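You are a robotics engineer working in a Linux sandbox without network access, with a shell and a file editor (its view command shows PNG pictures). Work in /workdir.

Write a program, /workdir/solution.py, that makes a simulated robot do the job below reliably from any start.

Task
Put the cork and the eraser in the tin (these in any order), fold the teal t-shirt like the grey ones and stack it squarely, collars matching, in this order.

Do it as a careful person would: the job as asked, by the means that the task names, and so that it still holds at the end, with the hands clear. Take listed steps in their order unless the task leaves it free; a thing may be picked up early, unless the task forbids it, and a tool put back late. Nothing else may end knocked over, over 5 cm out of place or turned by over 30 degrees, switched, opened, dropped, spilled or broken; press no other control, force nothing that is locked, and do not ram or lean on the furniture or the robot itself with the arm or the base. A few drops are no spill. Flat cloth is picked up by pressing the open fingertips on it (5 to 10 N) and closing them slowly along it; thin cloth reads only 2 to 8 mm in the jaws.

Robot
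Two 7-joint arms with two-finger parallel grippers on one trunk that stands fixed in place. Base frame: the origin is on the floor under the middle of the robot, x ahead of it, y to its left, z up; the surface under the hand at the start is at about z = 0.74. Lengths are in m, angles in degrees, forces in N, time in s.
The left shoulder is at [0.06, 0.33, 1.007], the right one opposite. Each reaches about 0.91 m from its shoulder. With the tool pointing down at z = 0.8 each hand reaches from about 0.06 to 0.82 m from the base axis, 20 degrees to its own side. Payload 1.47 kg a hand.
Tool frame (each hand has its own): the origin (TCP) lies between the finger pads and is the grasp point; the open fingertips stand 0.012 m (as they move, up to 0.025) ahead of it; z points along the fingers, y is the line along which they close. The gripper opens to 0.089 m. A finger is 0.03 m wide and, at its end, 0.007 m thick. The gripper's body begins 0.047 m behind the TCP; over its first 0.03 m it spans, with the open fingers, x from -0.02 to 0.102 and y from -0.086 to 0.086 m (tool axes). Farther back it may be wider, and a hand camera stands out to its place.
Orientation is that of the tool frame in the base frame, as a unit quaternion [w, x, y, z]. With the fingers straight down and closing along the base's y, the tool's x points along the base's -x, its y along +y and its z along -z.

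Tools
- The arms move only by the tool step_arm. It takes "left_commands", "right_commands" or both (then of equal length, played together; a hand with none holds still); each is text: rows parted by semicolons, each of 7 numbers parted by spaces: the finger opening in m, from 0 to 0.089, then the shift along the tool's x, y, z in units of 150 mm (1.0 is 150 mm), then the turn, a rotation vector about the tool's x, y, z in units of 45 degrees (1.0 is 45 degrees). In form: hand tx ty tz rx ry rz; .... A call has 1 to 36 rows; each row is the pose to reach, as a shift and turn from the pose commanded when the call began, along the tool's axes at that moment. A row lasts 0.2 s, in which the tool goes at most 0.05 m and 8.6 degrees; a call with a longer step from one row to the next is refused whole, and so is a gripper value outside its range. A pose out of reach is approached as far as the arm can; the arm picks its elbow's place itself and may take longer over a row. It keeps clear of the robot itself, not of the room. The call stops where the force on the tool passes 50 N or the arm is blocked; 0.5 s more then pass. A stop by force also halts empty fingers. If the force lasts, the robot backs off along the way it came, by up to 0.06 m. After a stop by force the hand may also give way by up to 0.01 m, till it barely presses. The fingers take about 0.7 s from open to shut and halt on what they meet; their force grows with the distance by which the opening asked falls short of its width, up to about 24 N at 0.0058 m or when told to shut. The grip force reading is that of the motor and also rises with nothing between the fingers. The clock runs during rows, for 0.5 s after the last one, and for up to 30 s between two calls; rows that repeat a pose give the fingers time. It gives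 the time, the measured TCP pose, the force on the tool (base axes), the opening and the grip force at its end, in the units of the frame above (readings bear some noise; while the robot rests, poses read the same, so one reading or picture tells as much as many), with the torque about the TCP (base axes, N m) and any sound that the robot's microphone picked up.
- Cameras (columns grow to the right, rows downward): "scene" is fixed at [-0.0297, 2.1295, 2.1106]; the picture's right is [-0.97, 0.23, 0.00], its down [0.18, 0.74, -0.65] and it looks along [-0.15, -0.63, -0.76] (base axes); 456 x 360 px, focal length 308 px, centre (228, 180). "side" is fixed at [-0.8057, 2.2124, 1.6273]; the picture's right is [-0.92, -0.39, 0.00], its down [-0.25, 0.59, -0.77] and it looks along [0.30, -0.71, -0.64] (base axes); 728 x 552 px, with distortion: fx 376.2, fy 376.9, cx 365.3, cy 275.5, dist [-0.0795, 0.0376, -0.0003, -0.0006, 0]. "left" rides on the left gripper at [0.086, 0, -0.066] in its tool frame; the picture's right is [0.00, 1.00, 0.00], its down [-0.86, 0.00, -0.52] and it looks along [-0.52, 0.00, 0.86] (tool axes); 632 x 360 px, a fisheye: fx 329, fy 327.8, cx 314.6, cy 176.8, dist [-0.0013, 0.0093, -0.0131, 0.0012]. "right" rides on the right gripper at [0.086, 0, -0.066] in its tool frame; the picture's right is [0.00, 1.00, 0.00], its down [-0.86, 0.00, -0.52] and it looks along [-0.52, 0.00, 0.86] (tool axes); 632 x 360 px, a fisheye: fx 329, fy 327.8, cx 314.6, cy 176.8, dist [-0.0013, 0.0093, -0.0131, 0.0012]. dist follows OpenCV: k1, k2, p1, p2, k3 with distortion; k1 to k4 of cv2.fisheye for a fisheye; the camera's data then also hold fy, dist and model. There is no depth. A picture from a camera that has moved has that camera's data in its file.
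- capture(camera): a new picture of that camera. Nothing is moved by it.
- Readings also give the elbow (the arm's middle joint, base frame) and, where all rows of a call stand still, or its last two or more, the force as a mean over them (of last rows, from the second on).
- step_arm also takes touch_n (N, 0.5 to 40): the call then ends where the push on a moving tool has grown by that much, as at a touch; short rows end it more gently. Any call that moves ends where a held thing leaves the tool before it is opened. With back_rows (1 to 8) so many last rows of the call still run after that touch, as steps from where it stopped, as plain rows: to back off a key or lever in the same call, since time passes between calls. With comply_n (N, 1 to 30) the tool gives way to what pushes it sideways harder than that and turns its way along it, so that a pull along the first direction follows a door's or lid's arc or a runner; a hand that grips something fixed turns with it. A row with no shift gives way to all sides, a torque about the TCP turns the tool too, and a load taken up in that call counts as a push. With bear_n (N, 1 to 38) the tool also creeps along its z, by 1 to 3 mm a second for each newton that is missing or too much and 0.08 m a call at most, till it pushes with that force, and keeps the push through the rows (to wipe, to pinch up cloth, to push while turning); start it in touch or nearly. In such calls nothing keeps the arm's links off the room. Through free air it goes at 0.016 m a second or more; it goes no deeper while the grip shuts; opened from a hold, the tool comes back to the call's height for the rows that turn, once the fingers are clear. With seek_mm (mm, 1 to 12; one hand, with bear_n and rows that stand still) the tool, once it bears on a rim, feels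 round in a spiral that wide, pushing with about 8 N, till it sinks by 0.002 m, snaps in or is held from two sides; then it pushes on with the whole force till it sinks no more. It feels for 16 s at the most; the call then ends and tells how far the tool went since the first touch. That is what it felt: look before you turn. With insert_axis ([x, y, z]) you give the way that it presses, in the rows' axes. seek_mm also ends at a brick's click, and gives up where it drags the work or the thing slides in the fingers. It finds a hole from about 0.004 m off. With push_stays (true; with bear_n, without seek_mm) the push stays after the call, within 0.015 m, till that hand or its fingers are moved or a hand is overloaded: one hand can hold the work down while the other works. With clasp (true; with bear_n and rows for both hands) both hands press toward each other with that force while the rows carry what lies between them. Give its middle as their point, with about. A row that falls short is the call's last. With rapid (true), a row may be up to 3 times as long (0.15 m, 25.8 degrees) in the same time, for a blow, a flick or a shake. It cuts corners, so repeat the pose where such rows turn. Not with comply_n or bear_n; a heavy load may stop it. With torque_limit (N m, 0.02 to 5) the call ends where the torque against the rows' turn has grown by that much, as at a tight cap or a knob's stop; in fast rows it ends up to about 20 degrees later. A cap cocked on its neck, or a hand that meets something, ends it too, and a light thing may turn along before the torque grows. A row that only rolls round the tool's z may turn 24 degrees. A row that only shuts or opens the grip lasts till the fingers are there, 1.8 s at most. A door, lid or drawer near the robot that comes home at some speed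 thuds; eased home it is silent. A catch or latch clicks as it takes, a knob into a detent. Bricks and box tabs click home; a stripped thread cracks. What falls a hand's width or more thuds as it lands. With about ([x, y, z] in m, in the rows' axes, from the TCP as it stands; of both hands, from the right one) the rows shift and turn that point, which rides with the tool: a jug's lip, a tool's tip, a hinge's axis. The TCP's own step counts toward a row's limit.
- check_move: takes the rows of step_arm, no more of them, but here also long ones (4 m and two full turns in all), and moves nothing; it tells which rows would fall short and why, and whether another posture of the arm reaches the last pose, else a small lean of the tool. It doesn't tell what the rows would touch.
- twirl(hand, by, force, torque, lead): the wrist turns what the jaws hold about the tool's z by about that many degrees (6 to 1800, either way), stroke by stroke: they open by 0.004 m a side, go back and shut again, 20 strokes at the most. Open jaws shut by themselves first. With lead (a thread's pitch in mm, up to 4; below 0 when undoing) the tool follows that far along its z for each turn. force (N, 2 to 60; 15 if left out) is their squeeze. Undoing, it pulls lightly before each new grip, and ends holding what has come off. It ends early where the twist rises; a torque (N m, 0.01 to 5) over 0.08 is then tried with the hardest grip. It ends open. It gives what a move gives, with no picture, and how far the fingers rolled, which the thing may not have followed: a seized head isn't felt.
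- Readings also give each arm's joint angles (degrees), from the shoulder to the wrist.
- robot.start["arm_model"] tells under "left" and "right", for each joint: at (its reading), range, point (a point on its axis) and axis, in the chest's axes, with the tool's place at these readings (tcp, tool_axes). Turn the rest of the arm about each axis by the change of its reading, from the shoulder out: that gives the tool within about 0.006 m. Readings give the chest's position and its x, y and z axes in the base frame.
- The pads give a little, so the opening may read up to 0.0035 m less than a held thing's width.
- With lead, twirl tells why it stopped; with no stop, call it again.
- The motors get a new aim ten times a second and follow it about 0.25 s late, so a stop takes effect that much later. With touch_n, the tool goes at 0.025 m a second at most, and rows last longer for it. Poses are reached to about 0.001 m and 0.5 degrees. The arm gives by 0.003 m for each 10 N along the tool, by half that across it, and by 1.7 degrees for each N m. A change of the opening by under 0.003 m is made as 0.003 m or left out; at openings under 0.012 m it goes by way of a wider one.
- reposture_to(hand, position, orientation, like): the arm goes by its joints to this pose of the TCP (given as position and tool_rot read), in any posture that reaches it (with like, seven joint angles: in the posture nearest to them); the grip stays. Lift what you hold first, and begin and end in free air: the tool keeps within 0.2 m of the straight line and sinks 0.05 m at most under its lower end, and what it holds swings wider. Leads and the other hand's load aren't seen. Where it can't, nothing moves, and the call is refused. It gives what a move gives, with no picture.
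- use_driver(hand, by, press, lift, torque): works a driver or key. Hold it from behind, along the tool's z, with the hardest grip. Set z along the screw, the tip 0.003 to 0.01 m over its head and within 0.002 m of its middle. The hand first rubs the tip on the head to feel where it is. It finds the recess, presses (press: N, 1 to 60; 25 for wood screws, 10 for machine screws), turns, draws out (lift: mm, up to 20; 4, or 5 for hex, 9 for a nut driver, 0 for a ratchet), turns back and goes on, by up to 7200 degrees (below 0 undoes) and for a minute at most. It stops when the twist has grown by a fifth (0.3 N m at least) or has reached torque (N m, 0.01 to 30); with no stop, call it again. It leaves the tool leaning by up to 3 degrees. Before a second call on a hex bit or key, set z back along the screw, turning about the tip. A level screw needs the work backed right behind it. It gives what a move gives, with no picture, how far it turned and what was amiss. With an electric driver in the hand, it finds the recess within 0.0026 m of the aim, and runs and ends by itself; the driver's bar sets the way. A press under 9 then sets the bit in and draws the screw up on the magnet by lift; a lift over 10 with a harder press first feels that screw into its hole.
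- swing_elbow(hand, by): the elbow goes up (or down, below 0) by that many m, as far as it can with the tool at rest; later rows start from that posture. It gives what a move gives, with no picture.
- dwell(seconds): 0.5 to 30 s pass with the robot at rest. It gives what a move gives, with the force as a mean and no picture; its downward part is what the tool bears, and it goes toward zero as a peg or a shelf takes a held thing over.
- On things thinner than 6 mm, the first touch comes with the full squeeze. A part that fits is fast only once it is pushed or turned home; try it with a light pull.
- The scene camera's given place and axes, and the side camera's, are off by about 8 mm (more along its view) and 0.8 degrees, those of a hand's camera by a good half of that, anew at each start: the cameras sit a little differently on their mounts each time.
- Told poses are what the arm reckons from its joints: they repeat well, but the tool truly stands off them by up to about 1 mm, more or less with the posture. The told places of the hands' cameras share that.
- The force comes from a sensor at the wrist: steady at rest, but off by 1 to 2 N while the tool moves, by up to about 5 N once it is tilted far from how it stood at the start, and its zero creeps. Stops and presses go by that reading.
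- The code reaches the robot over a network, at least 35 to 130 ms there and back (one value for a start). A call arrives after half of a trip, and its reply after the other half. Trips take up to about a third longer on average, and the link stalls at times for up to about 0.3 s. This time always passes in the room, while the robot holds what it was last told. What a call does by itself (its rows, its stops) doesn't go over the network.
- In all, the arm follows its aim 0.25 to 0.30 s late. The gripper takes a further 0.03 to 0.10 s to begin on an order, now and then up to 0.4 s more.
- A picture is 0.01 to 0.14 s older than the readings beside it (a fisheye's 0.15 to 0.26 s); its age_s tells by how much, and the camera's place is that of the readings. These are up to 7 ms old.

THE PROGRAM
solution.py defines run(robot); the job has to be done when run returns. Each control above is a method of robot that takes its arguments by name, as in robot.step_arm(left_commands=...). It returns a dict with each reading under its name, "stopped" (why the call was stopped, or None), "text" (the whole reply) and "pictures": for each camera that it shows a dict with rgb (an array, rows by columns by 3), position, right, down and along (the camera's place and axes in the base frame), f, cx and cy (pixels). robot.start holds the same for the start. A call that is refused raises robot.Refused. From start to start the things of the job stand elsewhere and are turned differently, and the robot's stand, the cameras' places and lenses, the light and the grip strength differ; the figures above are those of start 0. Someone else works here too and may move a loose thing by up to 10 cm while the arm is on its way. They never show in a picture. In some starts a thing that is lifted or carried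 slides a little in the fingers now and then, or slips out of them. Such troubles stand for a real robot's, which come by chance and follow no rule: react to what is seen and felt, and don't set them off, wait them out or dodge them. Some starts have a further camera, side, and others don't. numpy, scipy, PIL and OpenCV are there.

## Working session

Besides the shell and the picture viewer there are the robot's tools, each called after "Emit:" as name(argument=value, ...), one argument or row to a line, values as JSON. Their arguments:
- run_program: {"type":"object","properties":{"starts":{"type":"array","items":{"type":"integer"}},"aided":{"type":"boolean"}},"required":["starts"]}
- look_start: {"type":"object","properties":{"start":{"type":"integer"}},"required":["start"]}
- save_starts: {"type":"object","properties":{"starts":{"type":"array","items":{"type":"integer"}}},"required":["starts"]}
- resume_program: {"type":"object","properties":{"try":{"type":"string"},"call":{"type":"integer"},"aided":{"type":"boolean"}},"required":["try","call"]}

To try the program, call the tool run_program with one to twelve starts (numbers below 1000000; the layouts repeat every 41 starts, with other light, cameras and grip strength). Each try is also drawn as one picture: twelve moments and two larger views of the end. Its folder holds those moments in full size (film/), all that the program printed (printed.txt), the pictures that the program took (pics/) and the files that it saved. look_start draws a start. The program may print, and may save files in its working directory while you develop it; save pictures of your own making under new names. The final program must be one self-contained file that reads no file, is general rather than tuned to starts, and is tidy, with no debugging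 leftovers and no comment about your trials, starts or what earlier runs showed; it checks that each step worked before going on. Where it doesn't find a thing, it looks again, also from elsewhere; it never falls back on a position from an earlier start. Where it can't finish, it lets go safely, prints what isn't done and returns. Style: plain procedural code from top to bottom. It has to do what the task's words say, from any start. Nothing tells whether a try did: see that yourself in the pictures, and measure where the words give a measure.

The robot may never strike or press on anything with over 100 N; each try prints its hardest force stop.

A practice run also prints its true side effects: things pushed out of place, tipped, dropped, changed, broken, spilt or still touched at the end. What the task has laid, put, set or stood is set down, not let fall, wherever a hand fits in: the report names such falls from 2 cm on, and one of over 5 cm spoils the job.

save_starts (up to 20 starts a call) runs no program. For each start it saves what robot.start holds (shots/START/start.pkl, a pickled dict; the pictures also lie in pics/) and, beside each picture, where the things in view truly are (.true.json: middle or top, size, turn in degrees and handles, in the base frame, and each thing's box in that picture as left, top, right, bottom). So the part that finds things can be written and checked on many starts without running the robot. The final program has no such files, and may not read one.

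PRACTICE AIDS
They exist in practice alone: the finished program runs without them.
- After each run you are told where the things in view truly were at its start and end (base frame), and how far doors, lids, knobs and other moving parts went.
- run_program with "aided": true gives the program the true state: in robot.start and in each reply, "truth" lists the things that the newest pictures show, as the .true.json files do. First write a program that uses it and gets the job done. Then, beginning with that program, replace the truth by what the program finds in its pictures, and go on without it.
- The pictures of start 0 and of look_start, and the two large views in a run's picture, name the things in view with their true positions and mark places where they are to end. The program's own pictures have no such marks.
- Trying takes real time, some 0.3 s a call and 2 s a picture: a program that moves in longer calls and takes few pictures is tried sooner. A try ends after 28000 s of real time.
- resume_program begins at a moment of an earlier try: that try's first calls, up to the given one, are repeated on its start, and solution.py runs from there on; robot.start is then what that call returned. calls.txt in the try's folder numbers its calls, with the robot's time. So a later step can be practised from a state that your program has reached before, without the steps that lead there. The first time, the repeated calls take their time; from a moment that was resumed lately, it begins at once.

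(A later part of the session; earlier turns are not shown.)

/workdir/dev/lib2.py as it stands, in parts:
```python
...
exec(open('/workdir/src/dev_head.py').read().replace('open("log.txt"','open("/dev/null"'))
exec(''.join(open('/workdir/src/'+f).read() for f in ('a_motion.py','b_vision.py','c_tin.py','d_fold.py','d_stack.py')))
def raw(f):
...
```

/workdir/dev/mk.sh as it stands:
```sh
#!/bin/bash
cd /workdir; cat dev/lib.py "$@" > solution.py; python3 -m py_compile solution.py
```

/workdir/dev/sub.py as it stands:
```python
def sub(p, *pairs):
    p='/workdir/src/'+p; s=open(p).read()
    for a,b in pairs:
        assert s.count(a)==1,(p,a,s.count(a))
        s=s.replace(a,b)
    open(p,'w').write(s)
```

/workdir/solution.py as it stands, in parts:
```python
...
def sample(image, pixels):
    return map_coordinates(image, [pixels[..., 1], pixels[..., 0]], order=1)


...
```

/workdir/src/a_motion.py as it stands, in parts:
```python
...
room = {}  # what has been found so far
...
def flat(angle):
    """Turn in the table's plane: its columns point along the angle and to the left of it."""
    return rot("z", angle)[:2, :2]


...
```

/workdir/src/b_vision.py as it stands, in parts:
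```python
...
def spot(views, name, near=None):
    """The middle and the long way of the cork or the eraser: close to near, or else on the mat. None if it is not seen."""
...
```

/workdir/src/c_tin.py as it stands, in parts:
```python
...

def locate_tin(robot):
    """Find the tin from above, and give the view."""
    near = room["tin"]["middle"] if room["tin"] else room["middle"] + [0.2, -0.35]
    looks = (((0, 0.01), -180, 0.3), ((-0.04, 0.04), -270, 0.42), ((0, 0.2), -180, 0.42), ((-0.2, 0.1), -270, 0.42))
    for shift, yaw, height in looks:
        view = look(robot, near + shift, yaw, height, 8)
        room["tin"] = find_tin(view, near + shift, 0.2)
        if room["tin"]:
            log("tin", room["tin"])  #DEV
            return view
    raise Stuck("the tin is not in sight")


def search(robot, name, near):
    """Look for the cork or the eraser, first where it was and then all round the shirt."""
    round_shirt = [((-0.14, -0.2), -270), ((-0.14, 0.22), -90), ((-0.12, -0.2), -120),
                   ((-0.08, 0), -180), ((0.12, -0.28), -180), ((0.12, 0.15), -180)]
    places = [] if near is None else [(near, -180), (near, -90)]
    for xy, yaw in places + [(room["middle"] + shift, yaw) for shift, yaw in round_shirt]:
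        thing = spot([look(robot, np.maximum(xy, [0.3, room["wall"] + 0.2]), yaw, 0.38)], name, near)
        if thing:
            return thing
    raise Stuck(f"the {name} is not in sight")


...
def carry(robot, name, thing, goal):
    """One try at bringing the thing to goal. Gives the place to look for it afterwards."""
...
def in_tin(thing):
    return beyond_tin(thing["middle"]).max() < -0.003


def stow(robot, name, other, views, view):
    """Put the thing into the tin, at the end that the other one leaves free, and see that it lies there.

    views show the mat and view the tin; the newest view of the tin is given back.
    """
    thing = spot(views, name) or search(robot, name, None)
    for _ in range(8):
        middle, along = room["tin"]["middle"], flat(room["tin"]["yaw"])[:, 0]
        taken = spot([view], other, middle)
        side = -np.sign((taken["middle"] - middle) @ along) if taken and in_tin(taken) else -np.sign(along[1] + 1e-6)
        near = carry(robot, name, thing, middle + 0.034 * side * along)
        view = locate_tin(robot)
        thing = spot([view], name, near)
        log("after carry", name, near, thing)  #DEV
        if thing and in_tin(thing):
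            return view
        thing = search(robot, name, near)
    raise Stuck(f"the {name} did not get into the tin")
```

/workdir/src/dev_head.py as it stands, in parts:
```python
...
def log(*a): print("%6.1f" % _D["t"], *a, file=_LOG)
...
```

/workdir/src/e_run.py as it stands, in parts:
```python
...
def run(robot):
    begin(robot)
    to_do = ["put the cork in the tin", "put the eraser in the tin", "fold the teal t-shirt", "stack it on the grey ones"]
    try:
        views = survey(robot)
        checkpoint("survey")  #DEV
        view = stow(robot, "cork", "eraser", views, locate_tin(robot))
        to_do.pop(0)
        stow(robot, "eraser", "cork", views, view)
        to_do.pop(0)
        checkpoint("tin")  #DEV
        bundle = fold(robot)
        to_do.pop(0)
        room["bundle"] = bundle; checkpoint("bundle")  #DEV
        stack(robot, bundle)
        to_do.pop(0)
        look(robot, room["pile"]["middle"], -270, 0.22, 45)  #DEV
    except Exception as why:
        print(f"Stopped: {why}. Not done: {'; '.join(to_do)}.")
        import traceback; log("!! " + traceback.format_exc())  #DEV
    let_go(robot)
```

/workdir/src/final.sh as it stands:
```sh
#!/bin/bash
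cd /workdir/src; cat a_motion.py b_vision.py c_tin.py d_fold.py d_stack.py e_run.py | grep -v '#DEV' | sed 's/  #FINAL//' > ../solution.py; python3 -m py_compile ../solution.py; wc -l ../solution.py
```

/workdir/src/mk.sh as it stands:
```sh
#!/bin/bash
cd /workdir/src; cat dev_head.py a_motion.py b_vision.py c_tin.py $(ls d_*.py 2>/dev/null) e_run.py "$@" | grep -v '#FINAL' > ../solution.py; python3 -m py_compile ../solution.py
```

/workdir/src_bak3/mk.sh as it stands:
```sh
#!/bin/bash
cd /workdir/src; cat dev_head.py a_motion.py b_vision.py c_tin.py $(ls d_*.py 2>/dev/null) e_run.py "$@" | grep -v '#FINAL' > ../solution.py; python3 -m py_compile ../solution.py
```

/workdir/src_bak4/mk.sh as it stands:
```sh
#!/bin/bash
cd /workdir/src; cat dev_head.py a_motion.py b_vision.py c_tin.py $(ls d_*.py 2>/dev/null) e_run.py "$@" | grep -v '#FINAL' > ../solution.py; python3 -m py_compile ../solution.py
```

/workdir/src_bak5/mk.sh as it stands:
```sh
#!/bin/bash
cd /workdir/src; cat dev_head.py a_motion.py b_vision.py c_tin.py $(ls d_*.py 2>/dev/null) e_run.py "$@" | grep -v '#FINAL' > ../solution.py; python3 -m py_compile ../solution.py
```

```bash
cd /workdir/dev; python3 - <<'E'
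from sub import sub
sub('c_tin.py',('''def stow(robot, name, other, views, view):
    """Put the thing into the tin, at the end that the other one leaves free, and see that it lies there.

    views show the mat and view the tin; the newest view of the tin is given back.
    """
    thing = spot(views, name) or search(robot, name, None)
    for _ in range(8):
        middle, along = room["tin"]["middle"], flat(room["tin"]["yaw"])[:, 0]
        taken = spot([view], other, middle)
        side = -np.sign((taken["middle"] - middle) @ along) if taken and in_tin(taken) else -np.sign(along[1] + 1e-6)
        near = carry(robot, name, thing, middle + 0.034 * side * along)
        view = locate_tin(robot)
        thing = spot([view], name, near)
        log("after carry", name, near, thing)  #DEV
        if thing and in_tin(thing):
            return view
        thing = search(robot, name, near)
    raise Stuck''','''def stow(robot, name, views, toward):
    """Put the thing into the tin, at the end that lies toward that way, and see that it lies there.

    Gives the way to the end that is still free.
    """
    thing = spot(views, name) or search(robot, name, None)
    for _ in range(8):
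        along = flat(room["tin"]["yaw"])[:, 0]
        near = carry(robot, name, thing, room["tin"]["middle"] + np.copysign(0.034, toward @ along) * along)
        thing = spot([locate_tin(robot)], name, near)
        log("after carry", name, near, thing)  #DEV
        if not (thing and in_tin(thing)):
            thing = search(robot, name, near)
        if in_tin(thing):
            return room["tin"]["middle"] - thing["middle"]
    raise Stuck'''),
('''    places = [] if near is None else [(near, -180), (near, -90)]''','''    places = [] if near is None else [(near, -180), ((near + room["middle"]) / 2, -180)]'''),
('''    """Look for the cork or the eraser, first where it was and then all round the shirt."""''','''    """Look for the cork or the eraser: where it was, from above and from aside in case of glare, then all round the shirt."""'''))
sub('e_run.py',('''        view = stow(robot, "cork", "eraser", views, locate_tin(robot))
        to_do.pop(0)
        stow(robot, "eraser", "cork", views, view)
''','''        locate_tin(robot)
        free_end = stow(robot, "cork", views, np.array([0, -1]))
        to_do.pop(0)
        stow(robot, "eraser", views, free_end)
'''))
E
cat ../src/a_motion.py
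```

```text
"""Put the cork and the eraser in the tin, then fold the teal t-shirt and stack it on the grey ones.

The shirt lies face down. Its sleeves and sides are folded in, its upper half is laid over the
lower one, and the bundle is turned on the mat and drawn onto the pile by both hands.
Lengths are in m, angles in degrees, places in the base frame.
"""

import itertools

import cv2
import numpy as np
from scipy.ndimage import map_coordinates
from scipy.optimize import least_squares, minimize
from scipy.spatial.transform import Rotation

HANDS = ("left", "right")
OPEN = 0.089
TABLE = 0.7405
UP = np.array([0.0, 0.0, 1.0])
SIDEWAYS = np.array([0.0, 1.0, 0.0])
CAMERA = np.array([0.086, 0.0, -0.066])  # a hand's camera, in its tool frame
REST = {"left": np.array([0.25, 0.62, 1.08]), "right": np.array([0.3, -0.26, 1.3])}

# How an edge is laid over: it is drawn out by tug, lifted to ceiling at most and lowered at the slope fall;
# the fingers end rolled by roll, and then stroke it out by STROKE. A pinch thinner than least lacks some of the layers.
SIDE_FOLD = {"tug": 0.0, "ceiling": 0.2, "fall": 0.8, "roll": 20, "least": 0.0008}
END_FOLD = {"tug": 0.06, "ceiling": 0.12, "fall": 2.0, "roll": 2, "least": 0.0018}
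STROKE = 0.035

arm = {}  # for each hand: its model, its latest readings and its camera's correction
room = {}  # what has been found so far


class Stuck(Exception):
    """The job cannot go on."""


# ---------------------------------------------------------------- geometry

def rot(axis, angle):
    return Rotation.from_euler(axis, angle, degrees=True).as_matrix()


def flat(angle):
    """Turn in the table's plane: its columns point along the angle and to the left of it."""
    return rot("z", angle)[:2, :2]


def heading(way):
    return np.degrees(np.arctan2(way[1], way[0]))


def wrap(angle, period=360):
    return (angle + period / 2) % period - period / 2


def above(xy, height):
    return np.array([xy[0], xy[1], TABLE + height])


def level(way):
    return np.append(way, 0)


def down(yaw, pitch=0.0):
    """Fingers down and closing across yaw; the camera is on the side opposite to yaw, and pitch swings the fingers there."""
    return rot("z", yaw) @ np.diag([-1.0, 1.0, -1.0]) @ rot("y", pitch)


def finger_length(opening):
    return np.interp(opening, [0, 0.02, 0.04, 0.06, OPEN], [0.0245, 0.025, 0.0238, 0.021, 0.012])


def pose(tips, axes, opening):
    """The tool's place, axes and opening that put the middle of the fingertips at tips."""
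    return tips - axes[:, 2] * finger_length(opening), axes, opening


def tips_of(hand):
    return arm[hand]["place"] + arm[hand]["axes"][:, 2] * finger_length(arm[hand]["width"])


def here(hand, shift=(0, 0, 0), opening=None):
    """The hand's present pose, shifted or with another opening."""
    now = arm[hand]
    return now["place"] + shift, now["axes"], now["asked"] if opening is None else opening


def spaced(ways, step=0.04, turn=7.0):
    """Rows through each hand's poses, the hands keeping pace with each other."""
    rows = {hand: [poses[0]] for hand, poses in ways.items()}
    for i in range(1, len(next(iter(ways.values())))):
        legs = {hand: (w[i][0] - w[i - 1][0], Rotation.from_matrix(w[i - 1][1].T @ w[i][1]).as_rotvec())
                for hand, w in ways.items()}
        n = int(max(max(np.linalg.norm(d) / step, np.degrees(np.linalg.norm(r)) / turn) for d, r in legs.values())) + 1
        for hand, (d, r) in legs.items():
            place, axes, opening = ways[hand][i - 1]
            change = ways[hand][i][2] - opening
            for f in np.arange(1, n + 1) / n:
                rows[hand].append((place + f * d, axes @ Rotation.from_rotvec(f * r).as_matrix(), opening + f * change))
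    return rows


# ---------------------------------------------------------------- the arms' postures

def shoulder(hand):
    return room["chest"] + arm[hand]["model"]["point"][0]


def forward(hand, joints):
    """For each posture: the tool's place and axes, and a point and the axis of each joint."""
    model = arm[hand]["model"]
    turn, shift = np.tile(np.eye(3), (len(joints), 1, 1)), np.tile(room["chest"], (len(joints), 1))
    points, axes = [], []
    for i in range(7):
        axis, point = np.array(model["axis"][i]), np.array(model["point"][i])
        points.append(turn @ point + shift)
        axes.append(turn @ axis)
        turn = turn @ Rotation.from_rotvec(np.radians(joints[:, i, None] - model["at"][i]) * axis).as_matrix()
        shift = points[-1] - turn @ point
    return turn @ model["tcp"] + shift, turn @ np.transpose(model["tool_axes"]), np.stack(points, 1), np.stack(axes, 1)


def solve(hand, joints, goal, steps):
    """The nearest postures that reach the goal, and by how much each misses it."""
    for i in range(steps + 1):
        place, tool, points, axes = forward(hand, joints)
        error = np.hstack([goal[0] - place, Rotation.from_matrix(goal[1] @ tool.transpose(0, 2, 1)).as_rotvec()])
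        if i < steps:
            jacobian = np.concatenate([np.cross(axes, place[:, None] - points), axes], 2)
            damped = jacobian.transpose(0, 2, 1) @ jacobian + 2e-4 * np.eye(6)
            change = np.degrees(jacobian @ np.linalg.solve(damped, error[..., None]))[..., 0]
            joints = joints + change / np.maximum(1, np.abs(change).max(1, keepdims=True) / 25)
    return joints, np.linalg.norm(error[:, :3], axis=1) + 0.1 * np.linalg.norm(error[:, 3:], axis=1)


def balls(hand, joints):
    """Centres and radii of balls that fill the arm."""
    place, tool, p, a = forward(hand, joints)
    sign = 1 if hand == "left" else -1
    bulge = p[:, 3] + 0.1 * sign * a[:, 3]
    waist = p[:, 4] - 0.18 * a[:, 4] * np.sign((a[:, 4] * (p[:, 4] - p[:, 3])).sum(1, keepdims=True))
    pedestal = [(p[:, 0] - drop * UP, 0.045) for drop in (0.05, 0.1)]
    parts = [*pedestal, (p[:, 0], 0.06), ((p[:, 0] + p[:, 2]) / 2, 0.055), (p[:, 2], 0.05), (p[:, 3], 0.05), (bulge, 0.052),
             (0.6 * bulge + 0.4 * waist + 0.025 * sign * a[:, 3], 0.052), (waist, 0.05), ((waist + p[:, 4]) / 2, 0.05),
             (p[:, 4], 0.05), (p[:, 4] + 0.05 * sign * a[:, 5], 0.045), (p[:, 4] - 0.03 * sign * a[:, 5], 0.045),
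             (p[:, 6] - 0.1 * tool[:, :, 2], 0.05), (p[:, 6], 0.045), (place + tool @ [0, 0.04, -0.08], 0.035),
             (place + tool @ [0, -0.04, -0.08], 0.035), (place + tool @ CAMERA, 0.02)]
    return np.stack([centre for centre, _ in parts], 1), np.array([radius for _, radius in parts])


def wall_gap(hand, joints):
    """How far the arm keeps from the wall; the hand, whose place is known better than the elbow's, is given a credit."""
    centres, radii = balls(hand, joints)
    return (centres[..., 1] - radii + 0.025 * (np.arange(len(radii)) >= len(radii) - 5)).min(1) - room["wall"]


def swing_fault(hand, start, end):
    """How badly the swing from one posture to another nears the wall, dips toward the table or strays from its line."""
    swing = np.linspace(start, end, 12)
    centres, radii = balls(hand, swing)
    place, tool = forward(hand, swing)[:2]
    low = np.minimum((centres[..., 2] - radii).min(1), place[:, 2] + 0.02 * tool[:, 2, 2]) - TABLE
    wall = wall_gap(hand, swing)
    stray = np.linalg.norm(place[:, None] - np.linspace(place[0], place[-1], 20), axis=2).min(1).max()
    room["swing"] = "low %.3f %.3f %.3f wall %.3f stray %.3f" % (low[0], low.min(), low[-1], wall.min(), stray)  #DEV
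    excess = [min(0.02, wall[0]) - wall.min(), min(0.12, low[0], low[-1]) - 0.02 - low.min(), stray - 0.19]
    return np.maximum(excess, 0) @ [40, 40, 5]


def arm_gap(first, second):
    """The least distance between two arms' balls over a motion."""
    apart = np.linalg.norm(first[0][:, :, None] - second[0][:, None], axis=3)
    return (apart - first[1][:, None] - second[1]).min()


def trace(hand, joints, rows):
    """The joint paths by which the arm follows the rows from these postures, and by how much each misses them."""
    paths, worst = [], 0
    for row in rows:
        joints, miss = solve(hand, joints, row, 3)
        paths.append(joints)
        worst = np.maximum(worst, miss)
    return np.stack(paths, 1), worst


def reaching(hand, goal, near):
    """Postures that reach the goal, one of them close to near; the shoulder takes each in two ways."""
    bearing = heading(goal[0] - shoulder(hand)) * (1 if hand == "right" else -1)
    seeds = [[bearing + swing, 25, -swing, 100, 0, 70, wrist] for swing in range(-45, 111, 15) for wrist in (-110, 10, 130)]
    joints, miss = solve(hand, np.vstack([near, seeds]), goal, 30)
    joints = np.vstack([joints, joints * [1, -1, 1, 1, 1, 1, 1] + [180, 0, 180, 0, 0, 0, 0]])
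    joints, miss = solve(hand, wrap(joints - [0, 0, 0, 90, 0, 0, 0]) + [0, 0, 0, 90, 0, 0, 0], goal, 2)
    limits = np.array(arm[hand]["model"]["range"])
    joints = joints[(miss < 0.001) & (joints > limits[:, 0]).all(1) & (joints < limits[:, 1]).all(1)]
    return joints[[i for i in range(len(joints)) if (np.abs(joints[:i] - joints[i]).max(1, initial=0) > 4).all()]]


def postures(hand, rows):
    """The best postures to begin the rows in, as (fault, merit, joint path); a fault of 0 is none.

    A posture counts as bad as its close neighbours, since a small difference may grow along the rows.
    """
    limits, now = np.array(arm[hand]["model"]["range"]), arm[hand]["joints"]
    joints = reaching(hand, rows[0], now)
    if not len(joints):
        return []
    paths, misses = trace(hand, np.vstack([joints + [-swing, 0, swing, 0, 0, 0, 0] for swing in (0, -4, 4)]), rows)
    leeway = np.minimum(paths - limits[:, 0], np.minimum(limits[:, 1], 177) - paths).min((1, 2))
    wall = wall_gap(hand, paths.reshape(-1, 7)).reshape(3, len(joints), -1).min((0, 2))
    strain = np.maximum(8 - leeway, 0) / 8 + 400 * np.maximum(misses - 0.001, 0)
    faults = 40 * np.maximum(0.035 - wall, 0) + strain[:len(joints)]
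    rated = []
    for fault, path in zip(faults, paths):
        twist = np.abs(path[[0, -1]]).mean(0) @ [0.02, 0, 0.03, 0, 0, 0, 0] + 0.1 * abs(path[0, 4])
        elbow_height = forward(hand, path)[2][:, 3, 2].min()
        merit = elbow_height - (twist + 0.03 * np.abs(path[0] - now).max()) / 90
        rated.append((fault, merit - 0.08 * swing_fault(hand, now, path[0]), path))
    return sorted(rated, key=lambda option: option[0] - option[1])[:12]


def plan(ways):
    """The fault of the best postures for the hands' ways, and these postures."""
    rows = spaced(ways, 0.035, 8)
    options = {hand: postures(hand, rows[hand]) if hand in ways else [(0, 0, arm[hand]["joints"][None])] for hand in HANDS}
    bodies = {hand: [balls(hand, path) for _, _, path in options[hand]] for hand in HANDS}
    best = (np.inf, np.inf, None)
    for left, left_body in zip(options["left"], bodies["left"]):
        for right, right_body in zip(options["right"], bodies["right"]):
            fault = left[0] + right[0] + 30 * max(0.035 - arm_gap(left_body, right_body), 0)
            if fault - left[1] - right[1] < best[0]:
                best = (fault - left[1] - right[1], fault, {"left": left[2][0], "right": right[2][0]})
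                room["why"] = "gap %.3f wall %.3f faults %.2f %.2f" % (arm_gap(left_body, right_body), wall_gap("right", right[2]).min(), left[0], right[0])  #DEV
    return best[1:]


# ---------------------------------------------------------------- moving

def note(reply):
    """Keep the reply's readings."""
    for hand in HANDS:
        if hand + "_position" in reply:
            w, x, y, z = reply[hand + "_tool_rot"]
            place, joints, force = (np.array(reply[hand + key], float) for key in ("_position", "_joint angles", "_force"))
            arm[hand].update(place=place, axes=Rotation.from_quat([x, y, z, w]).as_matrix(), joints=joints, force=force,
                             width=reply[hand + "_gripper_width"])
    dev_note(reply)  #DEV
    return reply


def row_text(hand, rows):
    place, axes = arm[hand]["place"], arm[hand]["axes"]
    texts = []
    for to_place, to_axes, opening in rows:
        shift = axes.T @ (to_place - place) / 0.15
        turn = Rotation.from_matrix(axes.T @ to_axes).as_rotvec(degrees=True) / 45
        texts.append(" ".join(f"{n:.5f}" for n in (np.clip(opening, 0, OPEN), *shift, *turn)))
    return "; ".join(texts)


def nears_wall(rows, margin):
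    """Whether the rows would take the right arm closer to the wall than the margin."""
    gaps = wall_gap("right", trace("right", arm["right"]["joints"][None], [here("right"), *rows.get("right", [])])[0][0])
    return gaps.min() < min(gaps[0] - 0.005, margin)


def play(robot, rows, **options):
    """Run the rows. False if the hands fell short or were stopped; room["stop"] tells why they were."""
    if nears_wall(rows, 0.003):
        room["stop"] = "the arm would meet the wall"
        log("!! rows would meet the wall")  #DEV
        return False
    count = len(next(iter(rows.values())))
    for part in np.array_split(np.arange(count), (count + 35) // 36):
        texts = {hand + "_commands": row_text(hand, [rows[hand][i] for i in part]) for hand in rows}
        dev_before({hand: [rows[hand][i] for i in part] for hand in rows})  #DEV
        reply = note(robot.step_arm(**texts, **options))
        dev_after()  #DEV
        for hand in rows:
            arm[hand]["asked"] = rows[hand][part[-1]][2]
        room["stop"] = reply["stopped"]
        short = max(np.linalg.norm(arm[hand]["place"] - rows[hand][part[-1]][0]) for hand in rows)
        if room["stop"] or (short > 0.009 and "bear_n" not in options):
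            log("play ended: short %.4f" % short, (reply["stopped"] or "")[:150])  #DEV
            return False
    return True


def move(robot, ways, step=0.04, turn=7.0, wait=0, **options):
    """Move the hands on straight lines through their poses, and stay for wait rows."""
    rows = spaced({hand: [here(hand), *poses] for hand, poses in ways.items()}, step, turn)
    return play(robot, {hand: r[1:] + r[-1:] * wait for hand, r in rows.items()}, **options)


def rise(robot, hands, height=0.12):
    """Take the fingertips up to this height; cloth that comes off them may stop them on the way."""
    for _ in range(3):
        low = [hand for hand in hands if tips_of(hand)[2] < TABLE + height - 0.02]
        if low:
            move(robot, {hand: [here(hand, (TABLE + height - tips_of(hand)[2]) * UP)] for hand in low})


def reposture(robot, hand, goal, joints, splits=2):
    """Swing the arm to the goal in this posture; by way of a raised pose where the direct swing is awkward or refused."""
    now = arm[hand]["joints"]
    log("swing", hand, "%.2f" % swing_fault(hand, now, joints), room["swing"], splits)  #DEV
    if swing_fault(hand, now, joints) < (0.05 if splits else 1):
        x, y, z, w = Rotation.from_matrix(goal[1]).as_quat().tolist()
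        try:
            note(robot.reposture_to(hand=hand, position=goal[0].tolist(), orientation=[w, x, y, z], like=joints.tolist()))
            log("   posture", hand, np.round(joints), np.round(arm[hand]["joints"])) if np.abs(joints - arm[hand]["joints"]).max() > 8 else None  #DEV
            return np.linalg.norm(arm[hand]["place"] - goal[0]) < 0.01
        except robot.Refused:
            log("refused", hand, np.round(arm[hand]["joints"]), np.round(joints))  #DEV
            pass
    halfway = (now + joints) / 2
    place, axes = (part[0] for part in forward(hand, halfway[None])[:2])
    via = (np.maximum((2 * place + arm[hand]["place"] + goal[0]) / 4, [0.3, room["wall"] + 0.2, TABLE + 0.25]), axes)
    choices = reaching(hand, via, halfway) if splits else []
    if not len(choices):
        return False
    costs = [[swing_fault(hand, end, choice) + (np.abs(choice - end).max() / 300) ** 2 for choice in choices]
             for end in (now, joints)]
    halfway = choices[np.argmin(np.sum(costs, 0))]
    return reposture(robot, hand, via, halfway, splits - 1) and reposture(robot, hand, goal, joints, splits - 1)


def rest(robot, hand):
    """Take a hand out of the way."""
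    if np.linalg.norm(arm[hand]["place"] - REST[hand]) > 0.02:
        rise(robot, [hand])
        goal = (REST[hand], down(180 if hand == "left" else -150), arm[hand]["asked"])
        joints = plan({hand: [goal]})[1]
        if joints is not None:
            reposture(robot, hand, goal, joints[hand])


def swing_gap(first, joints):
    """How far the arms keep apart when first swings to its joints, and then the other one."""
    second = HANDS[first == "left"]
    swing = {hand: balls(hand, np.linspace(arm[hand]["joints"], joints[hand], 10)) for hand in HANDS}
    waiting, arrived = balls(second, arm[second]["joints"][None]), balls(first, joints[first][None])
    return min(arm_gap(swing[first], waiting), arm_gap(swing[second], arrived))


def get_ready(robot, ways):
    """Bring the hands to the first pose of their ways, in postures that suit the whole ways; resting first if need be."""
    rise(robot, ways)
    for attempt in range(2):
        joints = plan(ways)[1]
        log("plan", list(ways), "%.2f" % plan(ways)[0], room.get("why"))  #DEV
        if joints is None:
            break
        order = sorted(ways, key=lambda hand: swing_gap(hand, joints), reverse=True)
        if attempt or swing_gap(order[0], joints) > 0.01:
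            if all(reposture(robot, hand, ways[hand][0], joints[hand]) for hand in order):
                return
            rise(robot, ways)
        for hand in HANDS:
            rest(robot, hand)
    raise Stuck("the arms do not reach the place")


def leaning(hand, tips, axes, about):
    """The axes, tipped about the given level axis just so far that the arm reaches the tips, and that angle."""
    hand_length, wrist_offset, arm_length = 0.272, 0.076, 0.625
    about = about * np.sign(about @ np.cross(tips - shoulder(hand), UP))
    for angle in range(46):
        tipped = Rotation.from_rotvec(about * angle, degrees=True).as_matrix() @ axes
        back = shoulder(hand) - tips + hand_length * tipped[:, 2]
        along = back @ tipped[:, 2]
        if np.hypot(np.linalg.norm(back - along * tipped[:, 2]) - wrist_offset, along) < arm_length:
            break
    return tipped, angle
```

```bash
cd /workdir; src/mk.sh; python3 -c "
import ast;ast.parse(open('solution.py').read())
import random,glob,re
used={int(re.search(r'start(\d+)',d)[1]) for d in glob.glob('runs/*start*')}
import collections
recent=collections.Counter(int(re.search(r'start(\d+)',d)[1])%41 for d in glob.glob('runs/07[3-9]*')+glob.glob('runs/08*'))
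print(sorted(recent.items())); print([k for k in range(41) if k not in recent])
random.seed(81)
def pick(l):
    while True:
        n=random.randrange(100000,999999)
        if n%41==l and n not in used: return n
todo=[k for k in range(41) if k not in recent]
print([pick(l) for l in todo])
print([pick(l) for l in random.sample(range(41),12)])
"
```

```text
[(0, 1), (1, 5), (2, 1), (3, 1), (4, 1), (5, 1), (6, 1), (7, 2), (8, 2), (9, 1), (10, 1), (11, 2), (12, 1), (13, 1), (14, 1), (15, 1), (16, 1), (17, 2), (18, 1), (19, 1), (20, 1), (21, 1), (22, 1), (23, 1), (24, 1), (25, 1), (26, 2), (27, 2), (28, 1), (29, 1), (30, 2), (31, 2), (32, 1), (33, 2), (34, 1), (35, 1), (36, 2), (37, 1), (38, 1), (39, 1), (40, 1)]
[]
[]
[661280, 695471, 426093, 239106, 482317, 394772, 405110, 851530, 353758, 391641, 199725, 868910]
```

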